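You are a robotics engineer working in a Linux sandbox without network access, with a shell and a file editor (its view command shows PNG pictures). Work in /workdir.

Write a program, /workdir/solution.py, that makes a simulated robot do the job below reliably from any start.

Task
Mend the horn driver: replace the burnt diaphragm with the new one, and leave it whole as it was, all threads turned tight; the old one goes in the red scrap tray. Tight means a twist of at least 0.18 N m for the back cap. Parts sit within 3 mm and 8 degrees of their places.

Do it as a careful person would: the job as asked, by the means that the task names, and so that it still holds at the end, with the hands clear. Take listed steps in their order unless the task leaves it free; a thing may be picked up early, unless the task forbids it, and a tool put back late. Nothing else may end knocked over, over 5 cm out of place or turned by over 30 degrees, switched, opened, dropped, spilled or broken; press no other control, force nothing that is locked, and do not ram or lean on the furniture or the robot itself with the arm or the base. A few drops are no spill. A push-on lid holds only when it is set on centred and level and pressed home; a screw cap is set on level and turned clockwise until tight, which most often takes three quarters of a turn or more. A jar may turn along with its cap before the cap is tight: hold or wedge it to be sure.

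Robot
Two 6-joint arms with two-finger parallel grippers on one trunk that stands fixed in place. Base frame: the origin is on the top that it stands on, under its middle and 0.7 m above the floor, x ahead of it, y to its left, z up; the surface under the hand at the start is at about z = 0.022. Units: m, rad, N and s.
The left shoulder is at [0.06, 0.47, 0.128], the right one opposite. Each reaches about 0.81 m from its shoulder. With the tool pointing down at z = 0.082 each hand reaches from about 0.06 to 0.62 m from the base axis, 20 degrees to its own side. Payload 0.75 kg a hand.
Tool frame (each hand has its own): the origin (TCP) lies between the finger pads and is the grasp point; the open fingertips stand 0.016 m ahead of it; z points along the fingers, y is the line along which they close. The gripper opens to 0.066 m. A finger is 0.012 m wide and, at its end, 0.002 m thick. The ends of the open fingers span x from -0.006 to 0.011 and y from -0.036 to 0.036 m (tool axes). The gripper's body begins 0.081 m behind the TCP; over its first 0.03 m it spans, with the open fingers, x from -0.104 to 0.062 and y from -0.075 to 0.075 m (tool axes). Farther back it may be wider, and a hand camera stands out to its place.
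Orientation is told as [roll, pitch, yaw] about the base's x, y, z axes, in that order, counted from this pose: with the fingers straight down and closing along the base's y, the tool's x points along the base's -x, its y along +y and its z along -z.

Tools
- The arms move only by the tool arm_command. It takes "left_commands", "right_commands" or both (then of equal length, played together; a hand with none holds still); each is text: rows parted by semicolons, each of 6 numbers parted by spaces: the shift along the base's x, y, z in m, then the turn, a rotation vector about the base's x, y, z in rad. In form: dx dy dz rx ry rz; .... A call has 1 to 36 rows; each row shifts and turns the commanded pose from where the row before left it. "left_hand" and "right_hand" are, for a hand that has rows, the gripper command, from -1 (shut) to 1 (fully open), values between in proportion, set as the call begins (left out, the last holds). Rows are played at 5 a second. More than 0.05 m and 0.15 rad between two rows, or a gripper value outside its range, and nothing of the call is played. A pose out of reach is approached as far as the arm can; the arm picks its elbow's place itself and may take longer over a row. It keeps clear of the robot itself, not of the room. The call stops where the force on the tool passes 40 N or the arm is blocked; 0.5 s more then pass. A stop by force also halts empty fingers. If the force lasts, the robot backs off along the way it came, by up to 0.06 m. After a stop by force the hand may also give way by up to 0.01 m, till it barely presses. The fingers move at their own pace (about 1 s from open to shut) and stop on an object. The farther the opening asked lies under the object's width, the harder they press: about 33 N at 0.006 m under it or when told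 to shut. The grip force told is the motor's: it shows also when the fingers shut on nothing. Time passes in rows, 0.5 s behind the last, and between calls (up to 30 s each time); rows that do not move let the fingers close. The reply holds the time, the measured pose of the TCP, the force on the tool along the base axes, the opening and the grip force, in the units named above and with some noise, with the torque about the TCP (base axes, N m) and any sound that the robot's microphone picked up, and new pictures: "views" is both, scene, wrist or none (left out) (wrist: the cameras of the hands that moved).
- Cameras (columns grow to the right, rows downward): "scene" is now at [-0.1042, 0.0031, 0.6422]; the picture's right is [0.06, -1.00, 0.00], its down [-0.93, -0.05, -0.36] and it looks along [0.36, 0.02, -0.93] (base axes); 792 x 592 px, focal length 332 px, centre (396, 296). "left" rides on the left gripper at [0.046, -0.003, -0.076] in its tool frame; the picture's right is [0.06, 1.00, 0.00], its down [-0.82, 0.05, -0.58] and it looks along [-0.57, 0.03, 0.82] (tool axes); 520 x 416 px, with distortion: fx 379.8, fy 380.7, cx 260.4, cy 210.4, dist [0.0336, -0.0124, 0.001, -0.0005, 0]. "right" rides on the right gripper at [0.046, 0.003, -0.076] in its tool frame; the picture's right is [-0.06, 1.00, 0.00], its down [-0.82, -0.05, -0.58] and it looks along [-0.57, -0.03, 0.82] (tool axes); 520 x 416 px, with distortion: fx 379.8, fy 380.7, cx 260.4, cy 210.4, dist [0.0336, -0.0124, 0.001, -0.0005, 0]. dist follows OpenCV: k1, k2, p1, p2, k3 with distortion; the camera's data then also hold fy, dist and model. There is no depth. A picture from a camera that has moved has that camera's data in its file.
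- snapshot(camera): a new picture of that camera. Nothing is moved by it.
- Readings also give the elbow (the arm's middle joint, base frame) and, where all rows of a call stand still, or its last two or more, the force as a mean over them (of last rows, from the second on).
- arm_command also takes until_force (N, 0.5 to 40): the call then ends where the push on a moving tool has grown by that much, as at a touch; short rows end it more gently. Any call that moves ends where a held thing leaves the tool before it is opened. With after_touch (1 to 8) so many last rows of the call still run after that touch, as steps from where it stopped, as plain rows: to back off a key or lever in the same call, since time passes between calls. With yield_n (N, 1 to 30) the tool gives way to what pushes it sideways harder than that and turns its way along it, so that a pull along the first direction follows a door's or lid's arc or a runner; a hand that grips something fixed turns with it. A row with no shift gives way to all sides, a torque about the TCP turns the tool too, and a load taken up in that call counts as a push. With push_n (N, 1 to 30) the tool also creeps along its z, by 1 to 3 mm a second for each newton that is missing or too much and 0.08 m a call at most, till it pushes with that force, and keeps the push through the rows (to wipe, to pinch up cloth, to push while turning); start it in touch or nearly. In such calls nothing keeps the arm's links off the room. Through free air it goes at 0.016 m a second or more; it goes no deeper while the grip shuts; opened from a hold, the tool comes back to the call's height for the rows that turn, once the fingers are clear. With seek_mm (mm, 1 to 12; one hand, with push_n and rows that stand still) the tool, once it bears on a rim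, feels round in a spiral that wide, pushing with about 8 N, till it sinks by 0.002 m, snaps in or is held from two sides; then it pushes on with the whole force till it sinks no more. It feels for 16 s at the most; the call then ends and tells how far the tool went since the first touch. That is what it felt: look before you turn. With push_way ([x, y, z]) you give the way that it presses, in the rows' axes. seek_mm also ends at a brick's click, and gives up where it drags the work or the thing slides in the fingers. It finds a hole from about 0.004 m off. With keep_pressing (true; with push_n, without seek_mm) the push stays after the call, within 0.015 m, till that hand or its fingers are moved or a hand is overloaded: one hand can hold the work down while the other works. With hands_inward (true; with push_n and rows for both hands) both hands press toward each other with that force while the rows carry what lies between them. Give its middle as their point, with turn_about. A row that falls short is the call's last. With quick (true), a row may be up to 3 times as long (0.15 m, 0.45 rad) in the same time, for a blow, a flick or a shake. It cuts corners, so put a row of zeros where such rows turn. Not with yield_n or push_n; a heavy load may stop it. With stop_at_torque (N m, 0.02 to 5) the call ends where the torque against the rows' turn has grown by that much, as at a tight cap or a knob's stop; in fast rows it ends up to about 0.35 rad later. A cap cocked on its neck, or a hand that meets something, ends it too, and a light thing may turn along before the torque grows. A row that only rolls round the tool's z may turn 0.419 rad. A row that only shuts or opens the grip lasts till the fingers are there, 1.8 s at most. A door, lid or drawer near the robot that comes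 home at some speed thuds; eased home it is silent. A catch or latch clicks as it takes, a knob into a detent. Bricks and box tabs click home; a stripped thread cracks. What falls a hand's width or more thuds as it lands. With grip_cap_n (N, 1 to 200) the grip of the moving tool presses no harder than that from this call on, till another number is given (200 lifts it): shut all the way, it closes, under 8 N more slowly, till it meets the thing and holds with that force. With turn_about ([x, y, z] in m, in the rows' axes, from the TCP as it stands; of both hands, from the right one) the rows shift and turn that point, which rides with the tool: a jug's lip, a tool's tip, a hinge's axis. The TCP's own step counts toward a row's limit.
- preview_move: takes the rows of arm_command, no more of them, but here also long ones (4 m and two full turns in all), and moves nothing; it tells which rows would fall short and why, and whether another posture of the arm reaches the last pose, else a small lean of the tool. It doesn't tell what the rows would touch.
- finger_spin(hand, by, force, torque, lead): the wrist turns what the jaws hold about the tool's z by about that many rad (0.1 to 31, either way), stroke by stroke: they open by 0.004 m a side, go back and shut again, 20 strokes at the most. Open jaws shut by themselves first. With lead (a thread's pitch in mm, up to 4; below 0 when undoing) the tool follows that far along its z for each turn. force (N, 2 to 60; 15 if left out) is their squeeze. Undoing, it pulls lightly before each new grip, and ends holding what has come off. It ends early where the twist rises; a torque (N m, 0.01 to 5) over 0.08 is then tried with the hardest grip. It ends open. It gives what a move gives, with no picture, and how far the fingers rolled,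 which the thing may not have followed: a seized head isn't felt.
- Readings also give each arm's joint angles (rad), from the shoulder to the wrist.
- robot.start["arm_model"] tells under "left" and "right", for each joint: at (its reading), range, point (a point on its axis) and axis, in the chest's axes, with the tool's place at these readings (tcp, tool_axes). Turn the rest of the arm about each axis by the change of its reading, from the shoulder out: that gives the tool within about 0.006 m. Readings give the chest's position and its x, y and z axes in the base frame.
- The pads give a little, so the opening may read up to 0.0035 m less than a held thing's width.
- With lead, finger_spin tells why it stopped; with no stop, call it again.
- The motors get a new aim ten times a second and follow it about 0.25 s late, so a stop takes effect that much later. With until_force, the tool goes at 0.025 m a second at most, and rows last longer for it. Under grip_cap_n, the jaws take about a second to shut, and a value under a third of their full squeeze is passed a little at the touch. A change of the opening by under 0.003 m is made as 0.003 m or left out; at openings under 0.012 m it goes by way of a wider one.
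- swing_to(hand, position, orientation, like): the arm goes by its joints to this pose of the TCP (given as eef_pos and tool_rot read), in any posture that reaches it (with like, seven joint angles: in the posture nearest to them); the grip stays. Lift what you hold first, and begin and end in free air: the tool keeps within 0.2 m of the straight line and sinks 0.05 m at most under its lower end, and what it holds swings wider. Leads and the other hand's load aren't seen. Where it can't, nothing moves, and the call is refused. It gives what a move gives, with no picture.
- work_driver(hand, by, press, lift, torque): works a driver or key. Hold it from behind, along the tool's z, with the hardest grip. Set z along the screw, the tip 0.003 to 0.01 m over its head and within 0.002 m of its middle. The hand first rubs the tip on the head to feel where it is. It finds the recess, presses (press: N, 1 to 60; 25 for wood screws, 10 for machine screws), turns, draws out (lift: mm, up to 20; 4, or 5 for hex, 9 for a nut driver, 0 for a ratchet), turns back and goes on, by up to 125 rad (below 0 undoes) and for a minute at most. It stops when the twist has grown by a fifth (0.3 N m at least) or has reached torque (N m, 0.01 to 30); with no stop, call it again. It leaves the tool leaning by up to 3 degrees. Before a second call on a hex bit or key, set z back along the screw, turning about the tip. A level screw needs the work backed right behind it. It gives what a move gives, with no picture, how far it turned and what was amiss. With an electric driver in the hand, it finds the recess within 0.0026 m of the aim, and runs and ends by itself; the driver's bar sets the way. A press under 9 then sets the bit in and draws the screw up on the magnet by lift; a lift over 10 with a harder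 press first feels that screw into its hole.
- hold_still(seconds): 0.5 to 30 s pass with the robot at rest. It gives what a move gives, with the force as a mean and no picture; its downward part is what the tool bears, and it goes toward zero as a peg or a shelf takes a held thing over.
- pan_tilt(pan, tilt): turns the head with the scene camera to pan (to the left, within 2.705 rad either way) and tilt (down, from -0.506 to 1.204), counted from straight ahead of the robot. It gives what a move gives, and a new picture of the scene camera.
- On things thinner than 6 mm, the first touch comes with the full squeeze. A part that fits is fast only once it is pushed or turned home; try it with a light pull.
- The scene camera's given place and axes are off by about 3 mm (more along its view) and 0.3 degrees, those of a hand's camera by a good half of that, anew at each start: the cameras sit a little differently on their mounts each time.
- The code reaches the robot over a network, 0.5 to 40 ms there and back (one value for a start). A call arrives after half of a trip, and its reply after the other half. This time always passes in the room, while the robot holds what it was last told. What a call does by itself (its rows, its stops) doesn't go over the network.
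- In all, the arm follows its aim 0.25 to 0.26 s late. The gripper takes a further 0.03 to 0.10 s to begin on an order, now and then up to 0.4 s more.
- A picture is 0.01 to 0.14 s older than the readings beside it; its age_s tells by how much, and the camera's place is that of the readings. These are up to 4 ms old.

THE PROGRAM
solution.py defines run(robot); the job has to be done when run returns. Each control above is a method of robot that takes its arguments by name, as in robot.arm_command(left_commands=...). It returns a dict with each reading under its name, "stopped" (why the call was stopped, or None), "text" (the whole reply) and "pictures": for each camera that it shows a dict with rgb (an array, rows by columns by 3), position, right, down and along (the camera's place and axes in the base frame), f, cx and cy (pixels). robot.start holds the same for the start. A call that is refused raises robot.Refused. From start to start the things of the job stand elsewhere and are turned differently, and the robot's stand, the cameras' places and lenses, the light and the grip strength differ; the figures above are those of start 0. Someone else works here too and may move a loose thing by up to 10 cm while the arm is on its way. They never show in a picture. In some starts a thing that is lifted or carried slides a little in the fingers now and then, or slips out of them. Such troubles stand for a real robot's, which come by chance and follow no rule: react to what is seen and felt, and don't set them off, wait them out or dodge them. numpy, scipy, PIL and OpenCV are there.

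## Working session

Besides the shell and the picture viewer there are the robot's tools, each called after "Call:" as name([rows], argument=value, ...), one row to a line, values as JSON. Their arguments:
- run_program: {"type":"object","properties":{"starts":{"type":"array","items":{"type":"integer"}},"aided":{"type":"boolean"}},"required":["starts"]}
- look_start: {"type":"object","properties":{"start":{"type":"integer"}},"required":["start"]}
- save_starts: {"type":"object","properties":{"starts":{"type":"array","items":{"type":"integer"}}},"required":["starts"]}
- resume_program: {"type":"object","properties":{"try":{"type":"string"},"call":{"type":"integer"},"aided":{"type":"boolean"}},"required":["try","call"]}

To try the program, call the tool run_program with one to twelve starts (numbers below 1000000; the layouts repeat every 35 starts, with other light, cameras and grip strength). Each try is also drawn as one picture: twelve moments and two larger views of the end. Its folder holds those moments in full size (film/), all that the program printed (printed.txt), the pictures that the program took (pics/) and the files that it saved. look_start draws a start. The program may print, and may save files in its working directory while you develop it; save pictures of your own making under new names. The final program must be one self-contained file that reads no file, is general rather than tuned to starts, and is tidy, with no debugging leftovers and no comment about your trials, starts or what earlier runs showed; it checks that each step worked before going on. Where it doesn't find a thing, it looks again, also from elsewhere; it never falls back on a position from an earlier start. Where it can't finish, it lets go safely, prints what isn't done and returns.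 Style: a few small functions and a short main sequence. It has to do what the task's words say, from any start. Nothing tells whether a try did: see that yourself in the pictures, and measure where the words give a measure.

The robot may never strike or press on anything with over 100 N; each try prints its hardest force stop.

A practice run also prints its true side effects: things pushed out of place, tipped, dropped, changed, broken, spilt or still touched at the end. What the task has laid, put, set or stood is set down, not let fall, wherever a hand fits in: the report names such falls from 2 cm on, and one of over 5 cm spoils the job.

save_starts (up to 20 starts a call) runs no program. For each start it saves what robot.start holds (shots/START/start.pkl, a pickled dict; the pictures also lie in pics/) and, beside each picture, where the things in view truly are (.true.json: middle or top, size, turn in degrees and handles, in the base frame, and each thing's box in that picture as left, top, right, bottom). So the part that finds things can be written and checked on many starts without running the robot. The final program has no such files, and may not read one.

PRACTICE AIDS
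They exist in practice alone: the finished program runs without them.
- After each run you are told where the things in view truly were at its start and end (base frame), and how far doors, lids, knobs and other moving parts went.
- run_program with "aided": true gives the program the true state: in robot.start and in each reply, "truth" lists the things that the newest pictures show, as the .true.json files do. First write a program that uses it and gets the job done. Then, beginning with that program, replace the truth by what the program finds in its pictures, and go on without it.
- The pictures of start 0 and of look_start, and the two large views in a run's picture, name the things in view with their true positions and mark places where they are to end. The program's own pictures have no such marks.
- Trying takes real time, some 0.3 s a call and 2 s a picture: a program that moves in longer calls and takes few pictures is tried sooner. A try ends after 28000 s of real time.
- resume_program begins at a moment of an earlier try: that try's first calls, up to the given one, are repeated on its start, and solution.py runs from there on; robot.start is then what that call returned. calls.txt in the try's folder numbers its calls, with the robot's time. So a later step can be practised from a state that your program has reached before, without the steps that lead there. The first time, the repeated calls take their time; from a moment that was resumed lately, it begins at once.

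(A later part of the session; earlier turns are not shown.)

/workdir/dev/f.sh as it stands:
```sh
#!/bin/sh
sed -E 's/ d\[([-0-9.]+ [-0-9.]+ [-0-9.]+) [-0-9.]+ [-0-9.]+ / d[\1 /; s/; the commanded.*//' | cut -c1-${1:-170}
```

Call:
run_program(starts=[6,13,15,7,21,22,23,24], aided=true)

```text
start 6: the program ran to its end; ended at 520 s after 333 calls; force stops 4, the hardest at 48 N; side effects: none; picture: runs/018_start6/film.png
truly, at the start (base frame, m): new diaphragm middle [0.193, 0.136, 0.01], turned -82.0 degrees; back cap middle [0.14, -0.05, 0.067], turned -90.0 degrees; scrap top [0.126, -0.244, 0.004], turned -99.0 degrees; subwoofer cabinet middle [0.407, -0.373, 0.109], turned -54.0 degrees; radio volume knob middle [0.341, 0.11, 0.106], turned to 0.0 degrees (shut 0.0, open 270.0); radio tuning knob middle [0.341, 0.133, 0.106], turned to 0.0 degrees (shut 0.0, open 270.0); radio tone knob middle [0.341, 0.156, 0.106], turned to 0.0 degrees (shut 0.0, open 270.0); amplifier board middle [0.356, -0.003, 0.066], turned -90.0 degrees; radio mode slider middle [0.34, 0.195, 0.104], slid to 0.0 (shut 0.0, open 0.012); blue amplifier lead middle [0.401, 0.009, 0.054]; three-inch woofer middle [0.399, -0.056, 0.067], turned -78.0 degrees; terminal tag middle [0.364, -0.082, 0.051], turned -40.0 degrees; red speaker wire middle [0.409, -0.246, 0.024]; black speaker wire middle [0.409, -0.242, 0.024]; small transformer middle [0.468, -0.007, 0.063], turned -132.0 degrees; portable radio middle [0.365, 0.196, 0.057], turned -90.0 degrees
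truly, at the end (base frame, m): new diaphragm middle [0.14, -0.05, 0.059], turned -90.0 degrees; clamp ring middle [0.279, 0.039, 0.005], turned -146.0 degrees; back cap middle [0.258, -0.097, 0.023], turned 2.0 degrees; burnt diaphragm middle [0.126, -0.243, 0.009], turned -140.0 degrees; scrap top [0.126, -0.244, 0.004], turned -99.0 degrees; red scrap tray middle [0.126, -0.244, 0.013], turned -99.0 degrees; radio tone knob middle [0.347, 0.159, 0.106], turned to 0.0 degrees (shut 0.0, open 270.0); radio tuning knob middle [0.347, 0.136, 0.106], turned to 0.0 degrees (shut 0.0, open 270.0); black rubber strip middle [0.248, -0.349, 0.002], turned -89.0 degrees; white parts tray middle [0.153, 0.169, 0.007], turned -82.0 degrees; radio volume knob middle [0.348, 0.113, 0.106], turned to 0.0 degrees (shut 0.0, open 270.0); pink repair ticket middle [0.29, -0.338, 0.001], its own corners [[0.301, -0.302, 0.0], [0.252, -0.337, 0.0], [0.279, -0.374, 0.0], [0.327, -0.339, 0.0]], 100% lying open; portable radio middle [0.37, 0.199, 0.057], turned -89.0 degrees; subwoofer cabinet middle [0.407, -0.373, 0.109], turned -54.0 degrees; horn driver magnet middle [0.14, -0.05, 0.036], turned -90.0 degrees; blue cable hank middle [0.433, 0.26, 0.062], turned -91.0 degrees
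truly, parts that move: radio volume knob turns from 0 (shut) to 270 (open) degrees: 0 at the start, 0 to 0 on the way, 0 at the end; radio tuning knob turns from 0 (shut) to 270 (open) degrees: 0 at the start, 0 to 0 on the way, 0 at the end; radio tone knob turns from 0 (shut) to 270 (open) degrees: 0 at the start, 0 to 0 on the way, 0 at the end; radio mode slider slides from 0 (shut) to 12 (open) mm: 0 at the start, 0 to 0 on the way, 0 at the end; right bench drawer slides from 0 (shut) to 280 (open) mm: 0 at the start, 0 to 0 on the way, 0 at the end; left bench drawer slides from 0 (shut) to 280 (open) mm: 0 at the start, 0 to 0 on the way, 0 at the end
Done: take the back cap off
Done: take the clamp ring off
Done: put the burnt diaphragm in the scrap tray
Done: fit the new diaphragm
clamp ring: the clamp ring is not where it should be
clamp ring: stopped in row 5 (left hand): the force on the tool passed its limit at 40 N (the readings are from after the stop); the commanded pose is now the measured one
clamp ring: stopped in row 2 (left hand): the force on the tool passed its limit at 48 N (the readings are from after the stop); the commanded pose is now the measured one
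clamp ring: stopped in row 4 (left hand): the force on the tool passed its limit at 41 N (the readings are from after the stop); the commanded pose is now the measured one
clamp ring: stopped in row 2 (left hand): the force on the tool passed its limit at 44 N (the readings are from after the stop); the commanded pose is now the measured one
Not done: put the clamp ring back
Not done: screw the back cap on tight

start 13: the program ran to its end; ended at 554 s after 389 calls; force stops 0; side effects: none; picture: runs/018_start13/film.png
truly, at the start (base frame, m): new diaphragm middle [0.123, 0.144, 0.01], turned -94.0 degrees; back cap middle [0.14, -0.05, 0.067], turned -90.0 degrees; scrap top [0.066, -0.225, 0.004], turned -105.0 degrees; subwoofer cabinet middle [0.407, -0.373, 0.109], turned -54.0 degrees; new four-inch woofer middle [0.31, 0.45, 0.024], turned -90.0 degrees; red speaker wire middle [0.409, -0.246, 0.024]; black speaker wire middle [0.409, -0.242, 0.024]; insulating tape middle [0.43, 0.52, 0.01], turned -90.0 degrees; pink repair ticket middle [0.29, -0.338, 0.001], its own corners [[0.301, -0.302, 0.0], [0.252, -0.337, 0.0], [0.279, -0.374, 0.0], [0.327, -0.339, 0.0]], 100% lying open; sanding block middle [0.45, 0.605, 0.015], turned 0.0 degrees; blue cable hank middle [0.433, 0.256, 0.062], turned -90.0 degrees; black rubber strip middle [0.248, -0.349, 0.002], turned -89.0 degrees; hand brush middle [0.615, 0.522, 0.039], turned -90.0 degrees; terminal tag middle [0.364, -0.082, 0.051], turned -40.0 degrees; three-inch woofer middle [0.399, -0.056, 0.067], turned -78.0 degrees; radio cord middle [0.585, 0.384, 0.013]
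truly, at the end (base frame, m): new diaphragm middle [0.14, -0.05, 0.059], turned -91.0 degrees; back cap middle [0.14, -0.051, 0.067], turned 8.0 degrees; burnt diaphragm middle [0.067, -0.225, 0.009], turned -124.0 degrees; scrap top [0.066, -0.225, 0.004], turned -105.0 degrees; radio tone knob middle [0.341, 0.156, 0.106], turned to 0.0 degrees (shut 0.0, open 270.0); radio tuning knob middle [0.341, 0.133, 0.106], turned to 0.0 degrees (shut 0.0, open 270.0); radio volume knob middle [0.341, 0.11, 0.106], turned to 0.0 degrees (shut 0.0, open 270.0); white parts tray middle [0.091, 0.184, 0.007], turned -94.0 degrees; red scrap tray middle [0.066, -0.225, 0.013], turned -105.0 degrees; black rubber strip middle [0.248, -0.349, 0.002], turned -89.0 degrees; portable radio middle [0.365, 0.196, 0.057], turned -90.0 degrees; pink repair ticket middle [0.29, -0.338, 0.001], its own corners [[0.301, -0.302, 0.0], [0.252, -0.337, 0.0], [0.279, -0.374, 0.0], [0.327, -0.339, 0.0]], 100% lying open; subwoofer cabinet middle [0.407, -0.373, 0.109], turned -54.0 degrees; blue cable hank middle [0.433, 0.256, 0.062], turned -90.0 degrees; horn driver magnet middle [0.14, -0.051, 0.036], turned -91.0 degrees; new four-inch woofer middle [0.31, 0.45, 0.024], turned -90.0 degrees
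truly, parts that move: radio mode slider slides from 0 (shut) to 12 (open) mm: 0 at the start, 0 to 0 on the way, 0 at the end; radio tone knob turns from 0 (shut) to 270 (open) degrees: 0 at the start, 0 to 0 on the way, 0 at the end; radio tuning knob turns from 0 (shut) to 270 (open) degrees: 0 at the start, 0 to 0 on the way, 0 at the end; radio volume knob turns from 0 (shut) to 270 (open) degrees: 0 at the start, 0 to 0 on the way, 0 at the end; right bench drawer slides from 0 (shut) to 280 (open) mm: 0 at the start, 0 to 0 on the way, 0 at the end; left bench drawer slides from 0 (shut) to 280 (open) mm: 0 at the start, 0 to 0 on the way, 0 at the end
back cap: stopped in row 9 (right hand): the held thing left the tool; the commanded pose is now the measured one
Done: take the back cap off
Done: take the clamp ring off
Done: put the burnt diaphragm in the scrap tray
Done: fit the new diaphragm
Done: put the clamp ring back
Done: screw the back cap on tight

start 15: the program ran to its end; ended at 535 s after 374 calls; force stops 0; side effects: none; picture: runs/018_start15/film.png
truly, at the start (base frame, m): new diaphragm middle [0.12, 0.14, 0.01], turned -107.0 degrees; back cap middle [0.14, -0.05, 0.067], turned -90.0 degrees; scrap top [0.127, -0.22, 0.004], turned -123.0 degrees; radio volume knob middle [0.341, 0.11, 0.106], turned to 0.0 degrees (shut 0.0, open 270.0); radio tuning knob middle [0.341, 0.133, 0.106], turned to 0.0 degrees (shut 0.0, open 270.0); amplifier board middle [0.356, -0.003, 0.066], turned -90.0 degrees; radio tone knob middle [0.341, 0.156, 0.106], turned to 0.0 degrees (shut 0.0, open 270.0); blue amplifier lead middle [0.401, 0.009, 0.054]; three-inch woofer middle [0.399, -0.056, 0.067], turned -78.0 degrees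; small transformer middle [0.468, -0.007, 0.063], turned -132.0 degrees; terminal tag middle [0.364, -0.082, 0.051], turned -40.0 degrees; subwoofer cabinet middle [0.407, -0.373, 0.109], turned -54.0 degrees; square speaker box middle [0.405, -0.047, 0.026], turned -90.0 degrees; short cream wire middle [0.409, -0.099, 0.051], turned -90.0 degrees; red crocodile clip middle [0.482, -0.046, 0.053], turned 118.0 degrees; white crocodile clip middle [0.483, -0.071, 0.053], turned -82.0 degrees
truly, at the end (base frame, m): new diaphragm middle [0.14, -0.05, 0.059], turned -90.0 degrees; back cap middle [0.14, -0.05, 0.067], turned 4.0 degrees; burnt diaphragm middle [0.126, -0.22, 0.009], turned -137.0 degrees; scrap top [0.127, -0.22, 0.004], turned -123.0 degrees; radio tone knob middle [0.341, 0.156, 0.106], turned to 0.0 degrees (shut 0.0, open 270.0); red scrap tray middle [0.127, -0.22, 0.013], turned -123.0 degrees; radio tuning knob middle [0.341, 0.133, 0.106], turned to 0.0 degrees (shut 0.0, open 270.0); radio volume knob middle [0.341, 0.11, 0.106], turned to 0.0 degrees (shut 0.0, open 270.0); white parts tray middle [0.098, 0.186, 0.007], turned -107.0 degrees; black rubber strip middle [0.248, -0.349, 0.002], turned -89.0 degrees; pink repair ticket middle [0.29, -0.338, 0.001], its own corners [[0.301, -0.302, 0.0], [0.252, -0.337, 0.0], [0.279, -0.374, 0.0], [0.327, -0.339, 0.0]], 100% lying open; portable radio middle [0.365, 0.196, 0.057], turned -90.0 degrees; subwoofer cabinet middle [0.407, -0.373, 0.109], turned -54.0 degrees; horn driver magnet middle [0.14, -0.05, 0.036], turned -90.0 degrees; blue cable hank middle [0.433, 0.256, 0.062], turned -90.0 degrees; black speaker wire middle [0.409, -0.242, 0.024]
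truly, parts that move: radio volume knob turns from 0 (shut) to 270 (open) degrees: 0 at the start, 0 to 0 on the way, 0 at the end; radio tuning knob turns from 0 (shut) to 270 (open) degrees: 0 at the start, 0 to 0 on the way, 0 at the end; radio tone knob turns from 0 (shut) to 270 (open) degrees: 0 at the start, 0 to 0 on the way, 0 at the end; right bench drawer slides from 0 (shut) to 280 (open) mm: 0 at the start, 0 to 0 on the way, 0 at the end; left bench drawer slides from 0 (shut) to 280 (open) mm: 0 at the start, 0 to 0 on the way, 0 at the end
Done: take the back cap off
Done: take the clamp ring off
Done: put the burnt diaphragm in the scrap tray
Done: fit the new diaphragm
Done: put the clamp ring back
Done: screw the back cap on tight

start 7: the program ran to its end; ended at 609 s after 426 calls; force stops 0; side effects: none; picture: runs/018_start7/film.png
truly, at the start (base frame, m): new diaphragm middle [0.157, 0.139, 0.01], turned -105.0 degrees; back cap middle [0.14, -0.05, 0.067], turned -90.0 degrees; scrap top [0.074, -0.237, 0.004], turned -107.0 degrees; radio volume knob middle [0.341, 0.11, 0.106], turned to 0.0 degrees (shut 0.0, open 270.0); radio tuning knob middle [0.341, 0.133, 0.106], turned to 0.0 degrees (shut 0.0, open 270.0); radio tone knob middle [0.341, 0.156, 0.106], turned to 0.0 degrees (shut 0.0, open 270.0); amplifier board middle [0.356, -0.003, 0.066], turned -90.0 degrees; radio mode slider middle [0.34, 0.195, 0.104], slid to 0.0 (shut 0.0, open 0.012); blue amplifier lead middle [0.401, 0.009, 0.054]; three-inch woofer middle [0.399, -0.056, 0.067], turned -78.0 degrees; terminal tag middle [0.364, -0.082, 0.051], turned -40.0 degrees; subwoofer cabinet middle [0.407, -0.373, 0.109], turned -54.0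 degrees; small transformer middle [0.468, -0.007, 0.063], turned -132.0 degrees; portable radio middle [0.365, 0.196, 0.057], turned -90.0 degrees; square speaker box middle [0.405, -0.047, 0.026], turned -90.0 degrees; short cream wire middle [0.409, -0.099, 0.051], turned -90.0 degrees
truly, at the end (base frame, m): new diaphragm middle [0.14, -0.05, 0.059], turned -90.0 degrees; back cap middle [0.14, -0.05, 0.067], turned 4.0 degrees; burnt diaphragm middle [0.074, -0.237, 0.009], turned -126.0 degrees; scrap top [0.074, -0.237, 0.004], turned -107.0 degrees; radio tone knob middle [0.341, 0.156, 0.106], turned to 0.0 degrees (shut 0.0, open 270.0); radio tuning knob middle [0.341, 0.133, 0.106], turned to 0.0 degrees (shut 0.0, open 270.0); red scrap tray middle [0.074, -0.237, 0.013], turned -107.0 degrees; white parts tray middle [0.133, 0.185, 0.007], turned -105.0 degrees; radio volume knob middle [0.341, 0.11, 0.106], turned to 0.0 degrees (shut 0.0, open 270.0); black rubber strip middle [0.248, -0.349, 0.002], turned -89.0 degrees; pink repair ticket middle [0.29, -0.338, 0.001], its own corners [[0.301, -0.302, 0.0], [0.253, -0.337, 0.0], [0.279, -0.374, 0.0], [0.327, -0.339, 0.0]], 100% lying open; portable radio middle [0.365, 0.196, 0.057], turned -90.0 degrees; subwoofer cabinet middle [0.407, -0.373, 0.109], turned -54.0 degrees; horn driver magnet middle [0.14, -0.05, 0.036], turned -90.0 degrees; blue cable hank middle [0.433, 0.256, 0.062], turned -90.0 degrees; terminal tag middle [0.364, -0.082, 0.051], turned -40.0 degrees
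truly, parts that move: radio volume knob turns from 0 (shut) to 270 (open) degrees: 0 at the start, 0 to 0 on the way, 0 at the end; radio tuning knob turns from 0 (shut) to 270 (open) degrees: 0 at the start, 0 to 0 on the way, 0 at the end; radio tone knob turns from 0 (shut) to 270 (open) degrees: 0 at the start, 0 to 0 on the way, 0 at the end; radio mode slider slides from 0 (shut) to 12 (open) mm: 0 at the start, 0 to 0 on the way, 0 at the end; right bench drawer slides from 0 (shut) to 280 (open) mm: 0 at the start, 0 to 0 on the way, 0 at the end; left bench drawer slides from 0 (shut) to 280 (open) mm: 0 at the start, 0 to 0 on the way, 0 at the end
back cap: stopped in row 5 (right hand): the held thing left the tool; the commanded pose is now the measured one
Done: take the back cap off
Done: take the clamp ring off
Done: put the burnt diaphragm in the scrap tray
new diaphragm: the new diaphragm is not where it should be
Done: fit the new diaphragm
Done: put the clamp ring back
Done: screw the back cap on tight

start 21: the program ran to its end; ended at 507 s after 349 calls; force stops 0; side effects: none; picture: runs/018_start21/film.png
truly, at the start (base frame, m): new diaphragm middle [0.204, 0.083, 0.01], turned -97.0 degrees; back cap middle [0.14, -0.05, 0.067], turned -90.0 degrees; scrap top [0.151, -0.271, 0.004], turned -64.0 degrees; subwoofer cabinet middle [0.407, -0.373, 0.109], turned -54.0 degrees; radio volume knob middle [0.341, 0.11, 0.106], turned to 0.0 degrees (shut 0.0, open 270.0); amplifier board middle [0.356, -0.003, 0.066], turned -90.0 degrees; radio tuning knob middle [0.341, 0.133, 0.106], turned to 0.0 degrees (shut 0.0, open 270.0); three-inch woofer middle [0.399, -0.056, 0.067], turned -78.0 degrees; terminal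 tag middle [0.364, -0.082, 0.051], turned -40.0 degrees; blue amplifier lead middle [0.401, 0.009, 0.054]; radio tone knob middle [0.341, 0.156, 0.106], turned to 0.0 degrees (shut 0.0, open 270.0); short cream wire middle [0.409, -0.099, 0.051], turned -90.0 degrees; square speaker box middle [0.405, -0.047, 0.026], turned -90.0 degrees; small transformer middle [0.468, -0.007, 0.063], turned -132.0 degrees; horn driver magnet middle [0.14, -0.05, 0.036], turned -90.0 degrees; red crocodile clip middle [0.482, -0.046, 0.053], turned 118.0 degrees
truly, at the end (base frame, m): new diaphragm middle [0.14, -0.05, 0.059], turned -90.0 degrees; back cap middle [0.14, -0.05, 0.067], turned 5.0 degrees; burnt diaphragm middle [0.151, -0.271, 0.009], turned -147.0 degrees; scrap top [0.151, -0.271, 0.004], turned -64.0 degrees; radio tone knob middle [0.341, 0.156, 0.106], turned to 0.0 degrees (shut 0.0, open 270.0); red scrap tray middle [0.151, -0.271, 0.013], turned -64.0 degrees; radio tuning knob middle [0.341, 0.133, 0.106], turned to 0.0 degrees (shut 0.0, open 270.0); radio volume knob middle [0.341, 0.11, 0.106], turned to 0.0 degrees (shut 0.0, open 270.0); black rubber strip middle [0.248, -0.349, 0.002], turned -89.0 degrees; white parts tray middle [0.174, 0.125, 0.007], turned -97.0 degrees; pink repair ticket middle [0.29, -0.338, 0.001], its own corners [[0.301, -0.302, 0.0], [0.252, -0.337, 0.0], [0.279, -0.374, 0.0], [0.327, -0.339, 0.0]], 100% lying open; portable radio middle [0.365, 0.196, 0.057], turned -90.0 degrees; subwoofer cabinet middle [0.407, -0.373, 0.109], turned -54.0 degrees; horn driver magnet middle [0.14, -0.05, 0.036], turned -90.0 degrees; blue cable hank middle [0.433, 0.256, 0.062], turned -90.0 degrees; terminal tag middle [0.364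, -0.082, 0.051], turned -40.0 degrees
truly, parts that move: radio volume knob turns from 0 (shut) to 270 (open) degrees: 0 at the start, 0 to 0 on the way, 0 at the end; radio tuning knob turns from 0 (shut) to 270 (open) degrees: 0 at the start, 0 to 0 on the way, 0 at the end; radio tone knob turns from 0 (shut) to 270 (open) degrees: 0 at the start, 0 to 0 on the way, 0 at the end; right bench drawer slides from 0 (shut) to 280 (open) mm: 0 at the start, 0 to 0 on the way, 0 at the end
Done: take the back cap off
Done: take the clamp ring off
Done: put the burnt diaphragm in the scrap tray
Done: fit the new diaphragm
Done: put the clamp ring back
Done: screw the back cap on tight

start 22: the program ran to its end; ended at 552 s after 392 calls; force stops 0; side effects: none; picture: runs/018_start22/film.png
truly, at the start (base frame, m): new diaphragm middle [0.129, 0.141, 0.01], turned -77.0 degrees; back cap middle [0.14, -0.05, 0.067], turned -90.0 degrees; scrap top [0.091, -0.223, 0.004], turned -63.0 degrees; radio volume knob middle [0.341, 0.11, 0.106], turned to 0.0 degrees (shut 0.0, open 270.0); amplifier board middle [0.356, -0.003, 0.066], turned -90.0 degrees; radio tuning knob middle [0.341, 0.133, 0.106], turned to 0.0 degrees (shut 0.0, open 270.0); radio tone knob middle [0.341, 0.156, 0.106], turned to 0.0 degrees (shut 0.0, open 270.0); three-inch woofer middle [0.399, -0.056, 0.067], turned -78.0 degrees; blue amplifier lead middle [0.401, 0.009, 0.054]; terminal tag middle [0.364, -0.082, 0.051], turned -40.0 degrees; short cream wire middle [0.409, -0.099, 0.051], turned -90.0 degrees; square speaker box middle [0.405, -0.047, 0.026], turned -90.0 degrees; small transformer middle [0.468, -0.007, 0.063], turned -132.0 degrees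; horn driver magnet middle [0.14, -0.05, 0.036], turned -90.0 degrees; subwoofer cabinet middle [0.407, -0.373, 0.109], turned -54.0 degrees; red crocodile clip middle [0.482, -0.046, 0.053], turned 118.0 degrees
truly, at the end (base frame, m): new diaphragm middle [0.14, -0.049, 0.059], turned -90.0 degrees; back cap middle [0.14, -0.05, 0.067], turned 4.0 degrees; burnt diaphragm middle [0.091, -0.224, 0.009], turned -128.0 degrees; scrap top [0.091, -0.223, 0.004], turned -63.0 degrees; radio tone knob middle [0.341, 0.156, 0.106], turned to 0.0 degrees (shut 0.0, open 270.0); radio tuning knob middle [0.341, 0.133, 0.106], turned to 0.0 degrees (shut 0.0, open 270.0); red scrap tray middle [0.091, -0.223, 0.013], turned -63.0 degrees; radio volume knob middle [0.341, 0.11, 0.106], turned to 0.0 degrees (shut 0.0, open 270.0); black rubber strip middle [0.248, -0.349, 0.002], turned -89.0 degrees; white parts tray middle [0.086, 0.17, 0.007], turned -77.0 degrees; pink repair ticket middle [0.29, -0.338, 0.001], its own corners [[0.301, -0.302, 0.0], [0.253, -0.337, 0.0], [0.279, -0.374, 0.0], [0.327, -0.339, 0.0]], 100% lying open; portable radio middle [0.365, 0.196, 0.057], turned -90.0 degrees; subwoofer cabinet middle [0.407, -0.373, 0.109], turned -54.0 degrees; horn driver magnet middle [0.14, -0.05, 0.036], turned -90.0 degrees; blue cable hank middle [0.433, 0.256, 0.062], turned -90.0 degrees; terminal tag middle [0.364, -0.082, 0.051], turned -40.0 degrees
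truly, parts that move: radio volume knob turns from 0 (shut) to 270 (open) degrees: 0 at the start, 0 to 0 on the way, 0 at the end; radio tuning knob turns from 0 (shut) to 270 (open) degrees: 0 at the start, 0 to 0 on the way, 0 at the end; radio tone knob turns from 0 (shut) to 270 (open) degrees: 0 at the start, 0 to 0 on the way, 0 at the end; right bench drawer slides from 0 (shut) to 280 (open) mm: 0 at the start, 0 to 0 on the way, 0 at the end; left bench drawer slides from 0 (shut) to 280 (open) mm: 0 at the start, 0 to 0 on the way, 0 at the end
Done: take the back cap off
Done: take the clamp ring off
Done: put the burnt diaphragm in the scrap tray
Done: fit the new diaphragm
Done: put the clamp ring back
Done: screw the back cap on tight

start 23: the program ran to its end; ended at 671 s after 463 calls; force stops 0; side effects: none; picture: runs/018_start23/film.png
truly, at the start (base frame, m): new diaphragm middle [0.201, 0.099, 0.01], turned -89.0 degrees; back cap middle [0.14, -0.05, 0.067], turned -90.0 degrees; scrap top [0.11, -0.265, 0.004], turned -83.0 degrees; radio volume knob middle [0.341, 0.11, 0.106], turned to 0.0 degrees (shut 0.0, open 270.0); radio tuning knob middle [0.341, 0.133, 0.106], turned to 0.0 degrees (shut 0.0, open 270.0); amplifier board middle [0.356, -0.003, 0.066], turned -90.0 degrees; radio tone knob middle [0.341, 0.156, 0.106], turned to 0.0 degrees (shut 0.0, open 270.0); blue amplifier lead middle [0.401, 0.009, 0.054]; three-inch woofer middle [0.399, -0.056, 0.067], turned -78.0 degrees; radio mode slider middle [0.34, 0.195, 0.104], slid to 0.0 (shut 0.0, open 0.012); small transformer middle [0.468, -0.007, 0.063], turned -132.0 degrees; terminal tag middle [0.364, -0.082, 0.051], turned -40.0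 degrees; square speaker box middle [0.405, -0.047, 0.026], turned -90.0 degrees; short cream wire middle [0.409, -0.099, 0.051], turned -90.0 degrees; red crocodile clip middle [0.482, -0.046, 0.053], turned 118.0 degrees; subwoofer cabinet middle [0.407, -0.373, 0.109], turned -54.0 degrees
truly, at the end (base frame, m): new diaphragm middle [0.14, -0.05, 0.059], turned -90.0 degrees; back cap middle [0.14, -0.05, 0.067], turned -14.0 degrees; burnt diaphragm middle [0.11, -0.265, 0.009], turned -137.0 degrees; scrap top [0.11, -0.265, 0.004], turned -83.0 degrees; radio tone knob middle [0.341, 0.156, 0.106], turned to 0.0 degrees (shut 0.0, open 270.0); red scrap tray middle [0.11, -0.265, 0.013], turned -83.0 degrees; radio tuning knob middle [0.341, 0.133, 0.106], turned to 0.0 degrees (shut 0.0, open 270.0); radio volume knob middle [0.341, 0.11, 0.106], turned to 0.0 degrees (shut 0.0, open 270.0); white parts tray middle [0.165, 0.136, 0.007], turned -89.0 degrees; black rubber strip middle [0.248, -0.349, 0.002], turned -89.0 degrees; portable radio middle [0.365, 0.196, 0.057], turned -90.0 degrees; pink repair ticket middle [0.29, -0.338, 0.001], its own corners [[0.301, -0.302, 0.0], [0.252, -0.337, 0.0], [0.279, -0.374, 0.0], [0.327, -0.339, 0.0]], 100% lying open; subwoofer cabinet middle [0.407, -0.373, 0.109], turned -54.0 degrees; horn driver magnet middle [0.14, -0.05, 0.036], turned -90.0 degrees; blue cable hank middle [0.433, 0.256, 0.062], turned -90.0 degrees; new four-inch woofer middle [0.31, 0.45, 0.024], turned -90.0 degrees
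truly, parts that move: radio volume knob turns from 0 (shut) to 270 (open) degrees: 0 at the start, 0 to 0 on the way, 0 at the end; radio tuning knob turns from 0 (shut) to 270 (open) degrees: 0 at the start, 0 to 0 on the way, 0 at the end; radio tone knob turns from 0 (shut) to 270 (open) degrees: 0 at the start, 0 to 0 on the way, 0 at the end; radio mode slider slides from 0 (shut) to 12 (open) mm: 0 at the start, 0 to 0 on the way, 0 at the end; right bench drawer slides from 0 (shut) to 280 (open) mm: 0 at the start, 0 to 0 on the way, 0 at the end; left bench drawer slides from 0 (shut) to 280 (open) mm: 0 at the start, 0 to 0 on the way, 0 at the end
back cap: stopped in row 8 (right hand): the held thing left the tool; the commanded pose is now the measured one
Done: take the back cap off
clamp ring: stopped in row 8 (right hand): the held thing left the tool; the commanded pose is now the measured one
clamp ring: the clamp ring is not where it should be
Done: take the clamp ring off
Done: put the burnt diaphragm in the scrap tray
Done: fit the new diaphragm
Done: put the clamp ring back
Done: screw the back cap on tight

start 24: the program ran to its end; ended at 510 s after 352 calls; force stops 0; side effects: none; picture: runs/018_start24/film.png
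truly, at the start (base frame, m): new diaphragm middle [0.162, 0.165, 0.01], turned -72.0 degrees; back cap middle [0.14, -0.05, 0.067], turned -90.0 degrees; scrap top [0.147, -0.235, 0.004], turned -82.0 degrees; radio volume knob middle [0.341, 0.11, 0.106], turned to 0.0 degrees (shut 0.0, open 270.0); radio tuning knob middle [0.341, 0.133, 0.106], turned to 0.0 degrees (shut 0.0, open 270.0); radio tone knob middle [0.341, 0.156, 0.106], turned to 0.0 degrees (shut 0.0, open 270.0); amplifier board middle [0.356, -0.003, 0.066], turned -90.0 degrees; blue amplifier lead middle [0.401, 0.009, 0.054]; three-inch woofer middle [0.399, -0.056, 0.067], turned -78.0 degrees; small transformer middle [0.468, -0.007, 0.063], turned -132.0 degrees; terminal tag middle [0.364, -0.082, 0.051], turned -40.0 degrees; portable radio middle [0.365, 0.196, 0.057], turned -90.0 degrees; square speaker box middle [0.405, -0.047, 0.026], turned -90.0 degrees; short cream wire middle [0.409, -0.099, 0.051], turned -90.0 degrees; red crocodile clip middle [0.482, -0.046, 0.053], turned 118.0 degrees; white crocodile clip middle [0.483, -0.071, 0.053], turned -82.0 degrees
truly, at the end (base frame, m): new diaphragm middle [0.141, -0.051, 0.059], turned -92.0 degrees; back cap middle [0.141, -0.051, 0.067], turned 6.0 degrees; burnt diaphragm middle [0.147, -0.234, 0.009], turned -144.0 degrees; scrap top [0.147, -0.235, 0.004], turned -82.0 degrees; radio tone knob middle [0.341, 0.156, 0.106], turned to 0.0 degrees (shut 0.0, open 270.0); red scrap tray middle [0.147, -0.235, 0.013], turned -82.0 degrees; radio tuning knob middle [0.341, 0.133, 0.106], turned to 0.0 degrees (shut 0.0, open 270.0); radio volume knob middle [0.341, 0.11, 0.106], turned to 0.0 degrees (shut 0.0,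 open 270.0); white parts tray middle [0.117, 0.191, 0.007], turned -72.0 degrees; black rubber strip middle [0.248, -0.349, 0.002], turned -89.0 degrees; portable radio middle [0.365, 0.196, 0.057], turned -90.0 degrees; pink repair ticket middle [0.29, -0.338, 0.001], its own corners [[0.301, -0.302, 0.0], [0.252, -0.337, 0.0], [0.279, -0.374, 0.0], [0.327, -0.339, 0.0]], 100% lying open; subwoofer cabinet middle [0.407, -0.373, 0.109], turned -54.0 degrees; horn driver magnet middle [0.141, -0.051, 0.036], turned -91.0 degrees; blue cable hank middle [0.433, 0.256, 0.062], turned -90.0 degrees; new four-inch woofer middle [0.31, 0.45, 0.024], turned -90.0 degrees
truly, parts that move: radio volume knob turns from 0 (shut) to 270 (open) degrees: 0 at the start, 0 to 0 on the way, 0 at the end; radio tuning knob turns from 0 (shut) to 270 (open) degrees: 0 at the start, 0 to 0 on the way, 0 at the end; radio tone knob turns from 0 (shut) to 270 (open) degrees: 0 at the start, 0 to 0 on the way, 0 at the end; right bench drawer slides from 0 (shut) to 280 (open) mm: 0 at the start, 0 to 0 on the way, 0 at the end; left bench drawer slides from 0 (shut) to 280 (open) mm: 0 at the start, 0 to 0 on the way, 0 at the end
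Done: take the back cap off
Done: take the clamp ring off
Done: put the burnt diaphragm in the scrap tray
Done: fit the new diaphragm
Done: put the clamp ring back
Done: screw the back cap on tight
```

```bash
cd /workdir/runs; grep -n 'T clamp' 018_start6/log.txt | tail -4;  awk '/!! TROUBLE the clamp/{f=1} f' 018_start6/log.txt | grep -v 'see clamp ring q 0.[0-4]' | sh ../dev/f.sh 160 | head -60; ls 018_start6/film
```

```text
174:      T clamp ring [0.26, -0.011, 0.034] -146.0 1
178:      T clamp ring [0.259, -0.013, 0.005] -146.0 1
180:      T clamp ring [0.259, -0.013, 0.005] -146.0 0
320:      T clamp ring [0.279, 0.039, 0.005] -146.0 0
!! TROUBLE the clamp ring is not where it should be
## free_hand
195 292s r d[0.0 0.0 0.0 0.0] hand=1.00 -> [260.0 -12.3 77.1] [-17.5 30.5] 2.206 F 0.3 0.4 -1.1 Mz 0.01 w 0.0658 0.2 
## survey
196 296s r d[0.3 -0.2 71.5 0.2] -> [261.0 -9.2 146.0] [-15.0 30.0] 2.213 F 3.1 8.1 0.9 Mz -0.01 w 0.0658 0.0 
197 299s r d[-91.7 -254.2 112.6 -593.5] -> [171.6 -260.6 272.7] [-42.7 11.8] 1.623 F 0.8 3.3 2.1 Mz 0.0 w 0.0658 0.0 
198 300s r d[1.0 3.8 -2.0 3.4] -> [172.0 -260.6 270.9] [-40.9 16.9] 1.623 F -0.3 -1.9 -0.8 Mz -0.02 w 0.0658 0.2 
199 pan_tilt {'pan': 0.0, 'tilt': 1.2} None
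scene driver [143.9 -48.7 0.0] tilt[0.0 0.0] yaw -0.002 0.90625
## regain clamp ring
200 305s r d[-28.8 208.5 -107.3 -201.1] -> [140.6 -54.6 158.4] [-22.3 40.7] 1.424 F 0.4 -4.9 -1.1 Mz -0.01 w 0.0658 0.0 
201 305s r d[0.7 -2.7 5.1 -0.9] -> [140.6 -54.5 158.5] [-22.1 40.8] 1.419 F -0.4 -1.8 -3.6 Mz 0.0 w 0.0658 0.1 
202 307s r d[2.6 2.5 5.1 2.9] -> [145.2 -51.7 164.5] [-26.2 27.2] 1.421 F -0.7 1.2 -1.3 Mz -0.01 w 0.0658 0.1 
203 308s r d[-2.0 -0.3 -0.9 4.4] -> [144.7 -52.1 164.4] [-26.2 28.1] 1.424 F 1.6 4.1 1.0 Mz -0.03 w 0.0658 0.1 
204 310s r d[-1.4 0.3 0.0 -1.8] -> [143.3 -51.8 164.5] [-26.2 28.1] 1.424 F 1.5 1.1 -0.1 Mz 0.02 w 0.0658 0.1 
   miss [-0.1 -0.3 -0.9 5.8 5.3 -1.9] at [143.9 -48.4 165.9]
   205 see driver q 0.91 [144.0 -49.2 0.3] tilt[2.4 4.5] yaw -0.011 moved [0.1 -0.5 0.3]
## find clamp ring
## sightings clamp ring [262.0 -11.8 0.3]
206 312s r d[140.6 3.6 -5.6 769.3] -> [283.3 -50.4 162.6] [5.3 18.5] 2.189 F -2.1 -5.2 -1.9 Mz 0.01 w 0.0658 0.1 
207 312s r d[-1.5 -0.6 5.8 1.0] -> [282.7 -48.9 164.0] [2.8 16.7] 2.192 F 1.4 2.3 1.5 Mz 0.01 w 0.0658 0.0 
208 314s r d[1.2 0.6 -15.1 2.6] -> [283.5 -48.6 150.6] [-20.5 19.8] 2.197 F -2.2 -3.9 -1.0 Mz 0.02 w 0.0658 0.1 
209 316s r d[0.2 0.3 -1.7 0.2] -> [283.6 -48.4 149.7] [-22.1 18.6] 2.197 F 0.0 0.9 0.0 Mz 0.01 w 0.0658 0.0 
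   miss [0.4 0.2 -0.8 -8.4 4.0 -2.8] at [283.8 -45.3 150.8]
   210 see clamp ring q 0.99 [281.0 40.2 -0.8] tilt[10.2 -2.5] yaw -0.965 moved [18.9 51.9 -2.8]
## seat clamp ring
## pick clamp ring
211 322s r d[0.2 0.0 109.1 0.0] -> [283.5 -47.3 264.9] [-29.3 4.6] 2.199 F 0.8 1.4 2.1 Mz -0.01 w 0.0658 0.0 
212 324s r d[-113.7 -215.8 -6.0 -589.9] -> [169.5 -260.5 259.0] [-22.3 31.1] 1.613 F 1.3 2.9 1.2 Mz -0.02 w 0.0658 0.0 
213 325s r d[2.3 3.0 -2.0 -1.1] -> [170.1 -260.6 257.4] [-17.6 39.3] 1.611 F -0.5 -1.5 -1.2 Mz 0.02 w 0.0658 0.2 
214 328s l d[112.3 -218.1 -115.3 610.9] -> [275.1 40.7 145.5] [45.2 2.1] -0.911 F -2.4 5.0 -1.6 Mz 0.0 w 0.0658 0.1 
215 328s l d[-1.1 0.6 5.9 -3.0] -> [275.9 40.5 145.2] [43.0 1.8] -0.909 F 1.2 -0.4 -0.9 Mz 0.0 w 0.0658 0.0 
216 330s l d[-0.1 -3.5 -56.1 1.1] -> [276.3 36.0 98.1] [26.7 38.8] -0.904 F 0.4 -0.4 0.9 Mz -0.04 w 0.0658 0.0 
217 330s l d[1.3 -1.0 9.5 1.3] -> [275.8 35.9 97.9] [30.1 41.1] -0.911 F 0.3 1.0 -1.6 Mz -0.04 w 0.0658 0.0 
218 332s l d[0.0 1.2 -18.6 1.2] -> [275.3 37.7 81.5] [43.6 7.6] -0.904 F -0.2 1.7 -1.4 Mz 0.01 w 0.0658 0.0 
219 334s l d[0.5 -0.8 -2.5 -4.8] -> [276.1 36.5 79.4] [36.9 16.1] -0.909 F 0.0 -1.1 -0.8 Mz 0.0 w 0.0658 0.0 
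   miss [-0.3 0.5 -0.3 -3.1 2.2 0.9] at [282.7 37.6 77.5]
   220 see clamp ring q 1.00 [283.7 38.8 -0.2] tilt[-3.2 4.6] yaw -0.970 moved [2.7 -1.4 0.7]
221 336s l d[2.5 -0.9 -39.7 -4.2] -> [270.3 31.3 40.3] [43.7 26.8] -0.923 F -0.5 -6.5 3.1 Mz 0.08 w 0.065 0.0 
222 338s l d[8.4 4.0 0.0 10.7] -> [271.7 31.7 40.6] [43.3 27.3] -0.93 F -1.3 -5.8 2.0 Mz 0.01 w 0.0647 0.0 
223 340s l d[6.8 4.1 -0.6 16.3] -> [277.2 35.1 40.7] [47.1 27.2] -0.918 F -5.7 -0.6 0.0 Mz -0.02 w 0.0644 0.1 
   miss [1.4 0.5 -1.0 7.4 -8.6 4.9] at [283.8 36.2 38.8]
   224 see clamp ring q 0.98 [283.7 38.9 -0.2] tilt[-6.5 5.8] yaw -0.968 moved [-0.1 0.1 -0.0]
225 342s l d[1.4 0.6 -21.0 6.9] -> [275.0 32.9 28.9] [34.3 27.5] -0.895 F -8.0 -2.7 13.6 Mz 0.27 w 0.0638 0.1 
226 344s l d[3.5 2.8 -9.2 -16.6] -> [275.2 32.7 28.6] [31.4 27.9] -0.892 F -11.1 1.5 19.9 Mz 0.68 w 0.0636 0.1 
227 345s l d[3.3 3.0 -8.9 -19.4] -> [274.4 31.5 28.7] [29.8 26.7] -0.89 F -1.4 1.0 -0.4 Mz 0.05 w 0.0658 0.2 stopped in row 5 (left hand): the force on the tool
!! TROUBLE stopped in row 5 (left hand): the force on the tool passed its limit at 40 N (the readings are from after the stop)
## free_hand
228 346s l d[0.0 0.0 0.0 0.0] hand=1.00 -> [274.4 31.5 28.7] [29.8 26.7] -0.89 F -0.7 0.6 -0.5 Mz 0.0 w 0.0658 0.1  stops so far: 1, the hardest at 40 N
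## survey
229 354s l d[0.0 0.0 233.3 0.0] -> [278.8 26.3 253.1] [36.3 13.9] -0.892 F 5.0 -10.6 4.5 Mz -0.01 w 0.0658 0.1  stops so far: 1, the hardest at 40 N
230 356s l d[-115.4 232.7 8.8 -621.5] -> [163.0 258.8 275.8] [49.5 43.0] -1.511 F 0.9 -2.0 1.5 Mz 0.01 w 0.0658 0.2  stops so far: 1, the hardest at 40 N
231 357s l d[1.7 -3.4 -2.0 -0.6] -> [163.1 259.1 275.3] [49.5 43.0] -1.511 F -0.7 0.3 1.7 Mz 0.03 w 0.0658 0.1  stops so far: 1, the hardest at 40 N
232 pan_tilt {'pan': 0.0, 'tilt': 1.2} None stops so far: 1, the hardest at 40 N
scene driver [143.8 -48.7 0.0] tilt[0.0 0.0] yaw -0.003 0.89453125
## regain clamp ring
233 363s l d[-25.8 -309.0 -108.4 157.8] -> [140.0 -49.1 161.6] [41.0 -0.3] -1.358 F -0.9 8.2 -1.9 Mz 0.03 w 0.0658 0.1  stops so far: 1, the hardest at 40 N
234 364s l d[0.6 1.1 6.6 1.0] -> [140.5 -50.2 161.8] [38.2 3.5] -1.349 F -0.1 -1.9 0.2 Mz -0.05 w 0.0658 0.0  stops so far: 1, the hardest at 40 N
235 365s l d[-3.1 -0.1 5.3 -5.9] -> [136.3 -50.8 169.6] [38.5 20.6] -1.358 F -0.2 -1.0 -0.1 Mz 0.01 w 0.0658 0.1  stops so far: 1, the hardest at 40 N
236 367s l d[0.9 1.3 -2.1 2.1] -> [135.5 -47.9 165.6] [39.9 4.5] -1.358 F -0.3 1.3 -1.0 Mz -0.01 w 0.0658 0.1  stops so far: 1, the hardest at 40 N
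00_0s.png
01_21s.png
02_58s.png
03_80s.png
04_105s.png
05_133s.png
06_187s.png
07_231s.png
08_288s.png
09_358s.png
10_467s.png
11_520s.png
```

View /workdir/runs/018_start6/film.png

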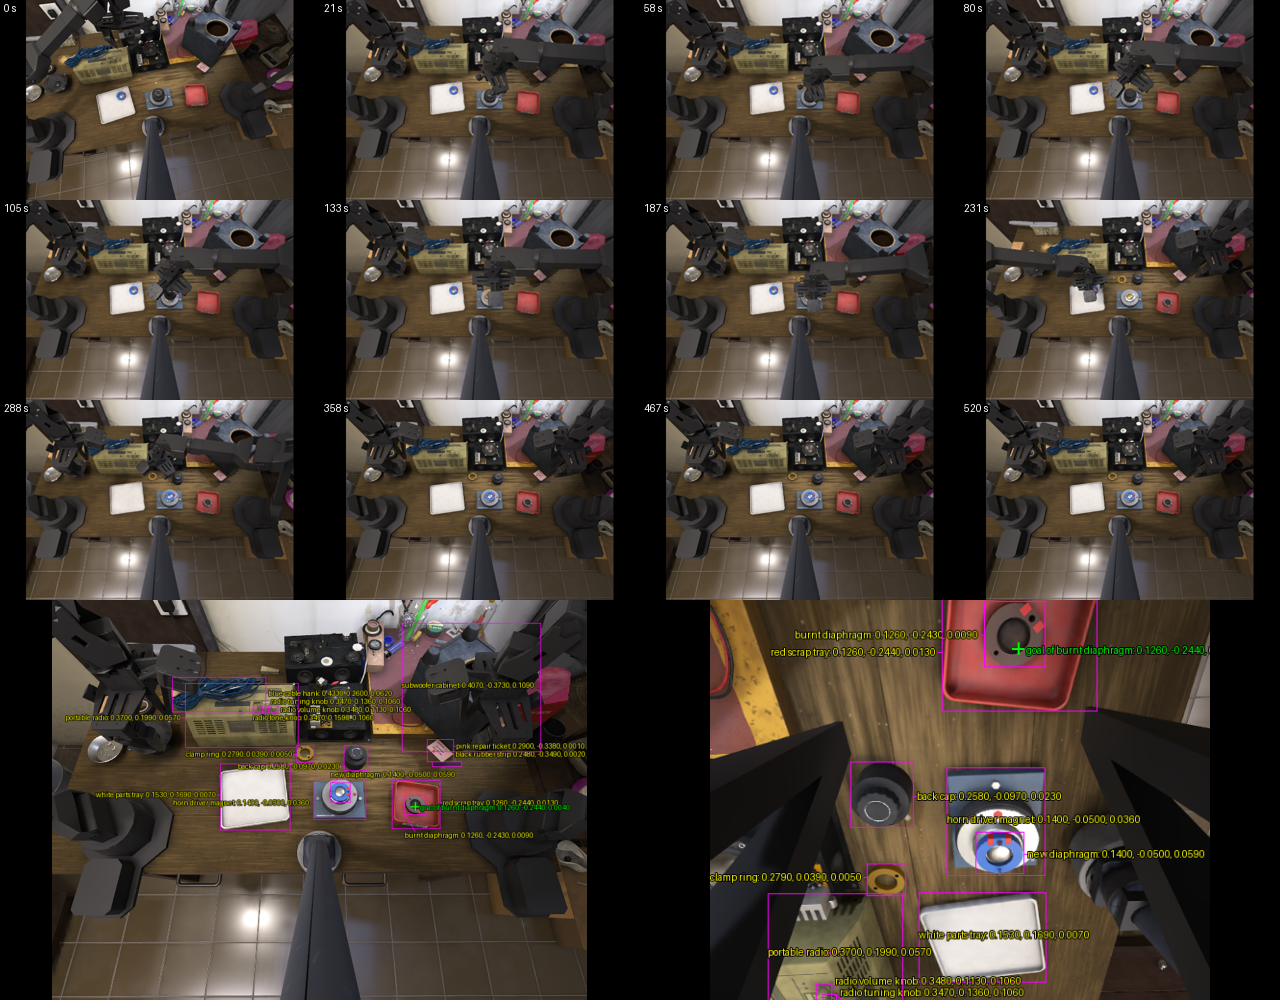

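```bash
cd /workdir/runs; for s in 13 15 7 21 22 23 24; do echo -n "$s: "; grep -E '^[0-9]+ [0-9]+s r d\[0.0 0.0 0.0 .* -(119|120|49|50|59|60)\.[0-9]\]' 018_start$s/log.txt | awk '{for(i=1;i<=NF;i++) if($i=="Mz") printf "%s ", $(i+1)} END{print "| n", NR}' | rev | cut -c1-60 | rev; grep 'CAP 0' 018_start$s/log.txt | awk '{printf "%.1f ", $2*1000}'; grep 'see back cap' 018_start$s/log.txt | tail -1 | cut -c1-60; done; grep -E 'TROUBLE|T clamp|T back cap.* [0-9][0-9]+$|see clamp ring q (0.[5-9]|1)' 018_start23/log.txt | sed -n 1,32p | cut -c1-130
```

```text
13: 44.9 46.6 48.1 49.7 50.7 49.2 47.6 46.0    385 see back cap q 0.75 [136.6 -50.1 45.1] tilt[0.5 0.7] 
15: 44.8 46.5 48.2 49.8 50.6 49.3 47.4 45.8    370 see back cap q 0.83 [145.1 -50.5 44.9] tilt[3.7 -1.8]
7: 45.0 46.6 48.4 50.0 50.9 49.4 47.6 46.0    422 see back cap q 0.88 [141.6 -51.9 45.1] tilt[5.8 1.6] 
21: 44.9 46.7 48.3 49.9 50.6 49.1 47.4 45.8    345 see back cap q 0.84 [138.4 -46.5 44.9] tilt[1.6 3.5] 
22: 44.9 46.5 48.4 49.7 50.8 49.3 47.6 45.9    388 see back cap q 0.79 [135.0 -52.1 44.9] tilt[6.6 0.7] 
23: 45.1 46.5 48.6 50.1 51.0 49.4 47.5 45.9    459 see back cap q 0.79 [144.7 -48.2 45.3] tilt[5.0 -0.9]
24: 44.8 46.7 48.4 49.9 50.8 49.5 47.7 46.1    348 see back cap q 0.93 [146.9 -51.5 44.9] tilt[3.4 -0.7]
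!! TROUBLE stopped in row 8 (right hand): the held thing left the tool; the commanded pose is now the measured one
      T clamp ring [0.14, -0.05, 0.069] -90.0 0
   136 see clamp ring q 0.83 [144.8 -48.5 63.7] tilt[-11.1 -1.7] yaw -0.003 moved [0.2 -0.3 -0.3]
   140 see clamp ring q 0.81 [144.8 -48.4 63.9] tilt[-5.0 2.0] yaw -0.005 moved [0.1 -0.2 -0.1]
   143 see clamp ring q 0.94 [144.5 -48.2 64.1] tilt[5.8 -3.1] yaw -0.008 moved [-0.1 0.0 0.1]
      T clamp ring [0.14, -0.051, 0.074] -90.0 1
      T clamp ring [0.14, -0.051, 0.091] -90.0 1
   153 see clamp ring q 0.95 [145.0 -49.0 85.8] tilt[13.3 14.3] yaw -0.004 moved [-0.5 0.1 -0.0]
      T clamp ring [0.247, -0.011, 0.005] -138.0 0
!! TROUBLE stopped in row 8 (right hand): the held thing left the tool; the commanded pose is now the measured one
   171 see clamp ring q 0.98 [252.3 -10.9 -1.0] tilt[-5.0 8.8] yaw -0.833 moved [-9.0 -3.6 -3.0]
   179 see clamp ring q 1.00 [251.1 -9.6 -0.3] tilt[-0.7 4.2] yaw -0.829 moved [-1.2 1.3 0.7]
      T clamp ring [0.276, -0.019, 0.005] -144.0 0
!! TROUBLE the clamp ring is not where it should be
   197 see clamp ring q 1.00 [281.3 -19.1 -1.5] tilt[5.6 1.7] yaw -0.949 moved [30.2 -9.5 -3.5]
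   203 see clamp ring q 1.00 [280.3 -18.1 -1.2] tilt[0.1 4.4] yaw -0.944 moved [-1.0 1.0 0.4]
   207 see clamp ring q 1.00 [279.7 -17.1 -1.1] tilt[-1.9 8.3] yaw -0.939 moved [-0.6 0.9 0.1]
   214 see clamp ring q 0.99 [279.3 -17.5 -1.1] tilt[-2.1 3.8] yaw -0.940 moved [-0.4 -0.4 -0.1]
      T clamp ring [0.28, -0.018, 0.005] -142.0 0
      T clamp ring [0.294, -0.029, 0.02] -144.0 2
   223 see clamp ring q 1.00 [297.8 -27.9 14.2] tilt[10.9 31.7] yaw -0.943 moved [4.1 1.6 -0.9]
      T clamp ring [0.308, -0.033, 0.095] -146.0 2
      T clamp ring [0.263, -0.011, 0.091] -143.0 0
      T clamp ring [0.263, -0.011, 0.09] -143.0 0
      T clamp ring [0.262, -0.01, 0.062] -144.0 1
      T clamp ring [0.261, -0.01, 0.035] -143.0 0
      T clamp ring [0.261, -0.01, 0.036] -143.0 0
   231 see clamp ring q 1.00 [264.4 -8.1 29.9] tilt[-3.1 -2.6] yaw -0.928 moved [0.1 -0.2 0.2]
      T clamp ring [0.261, -0.011, 0.005] -143.0 0
   236 see clamp ring q 0.99 [264.2 -9.1 -0.7] tilt[-1.9 4.8] yaw -0.927 moved [0.2 -1.1 -0.7]
   324 see clamp ring q 1.00 [267.0 -10.2 -0.4] tilt[-1.1 8.8] yaw -0.943 moved [2.7 -1.2 0.4]
   328 see clamp ring q 1.00 [266.0 -9.6 -0.3] tilt[-1.0 15.1] yaw -0.938 moved [-0.9 0.6 0.1]bash: rev: command not found
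bash: rev: command not found
bash: rev: command not found
bash: rev: command not found
bash: rev: command not found
bash: rev: command not found
bash: rev: command not found
bash: rev: command not found
bash: rev: command not found
bash: rev: command not found
bash: rev: command not found
bash: rev: command not found
bash: rev: command not found
bash: rev: command not found
```

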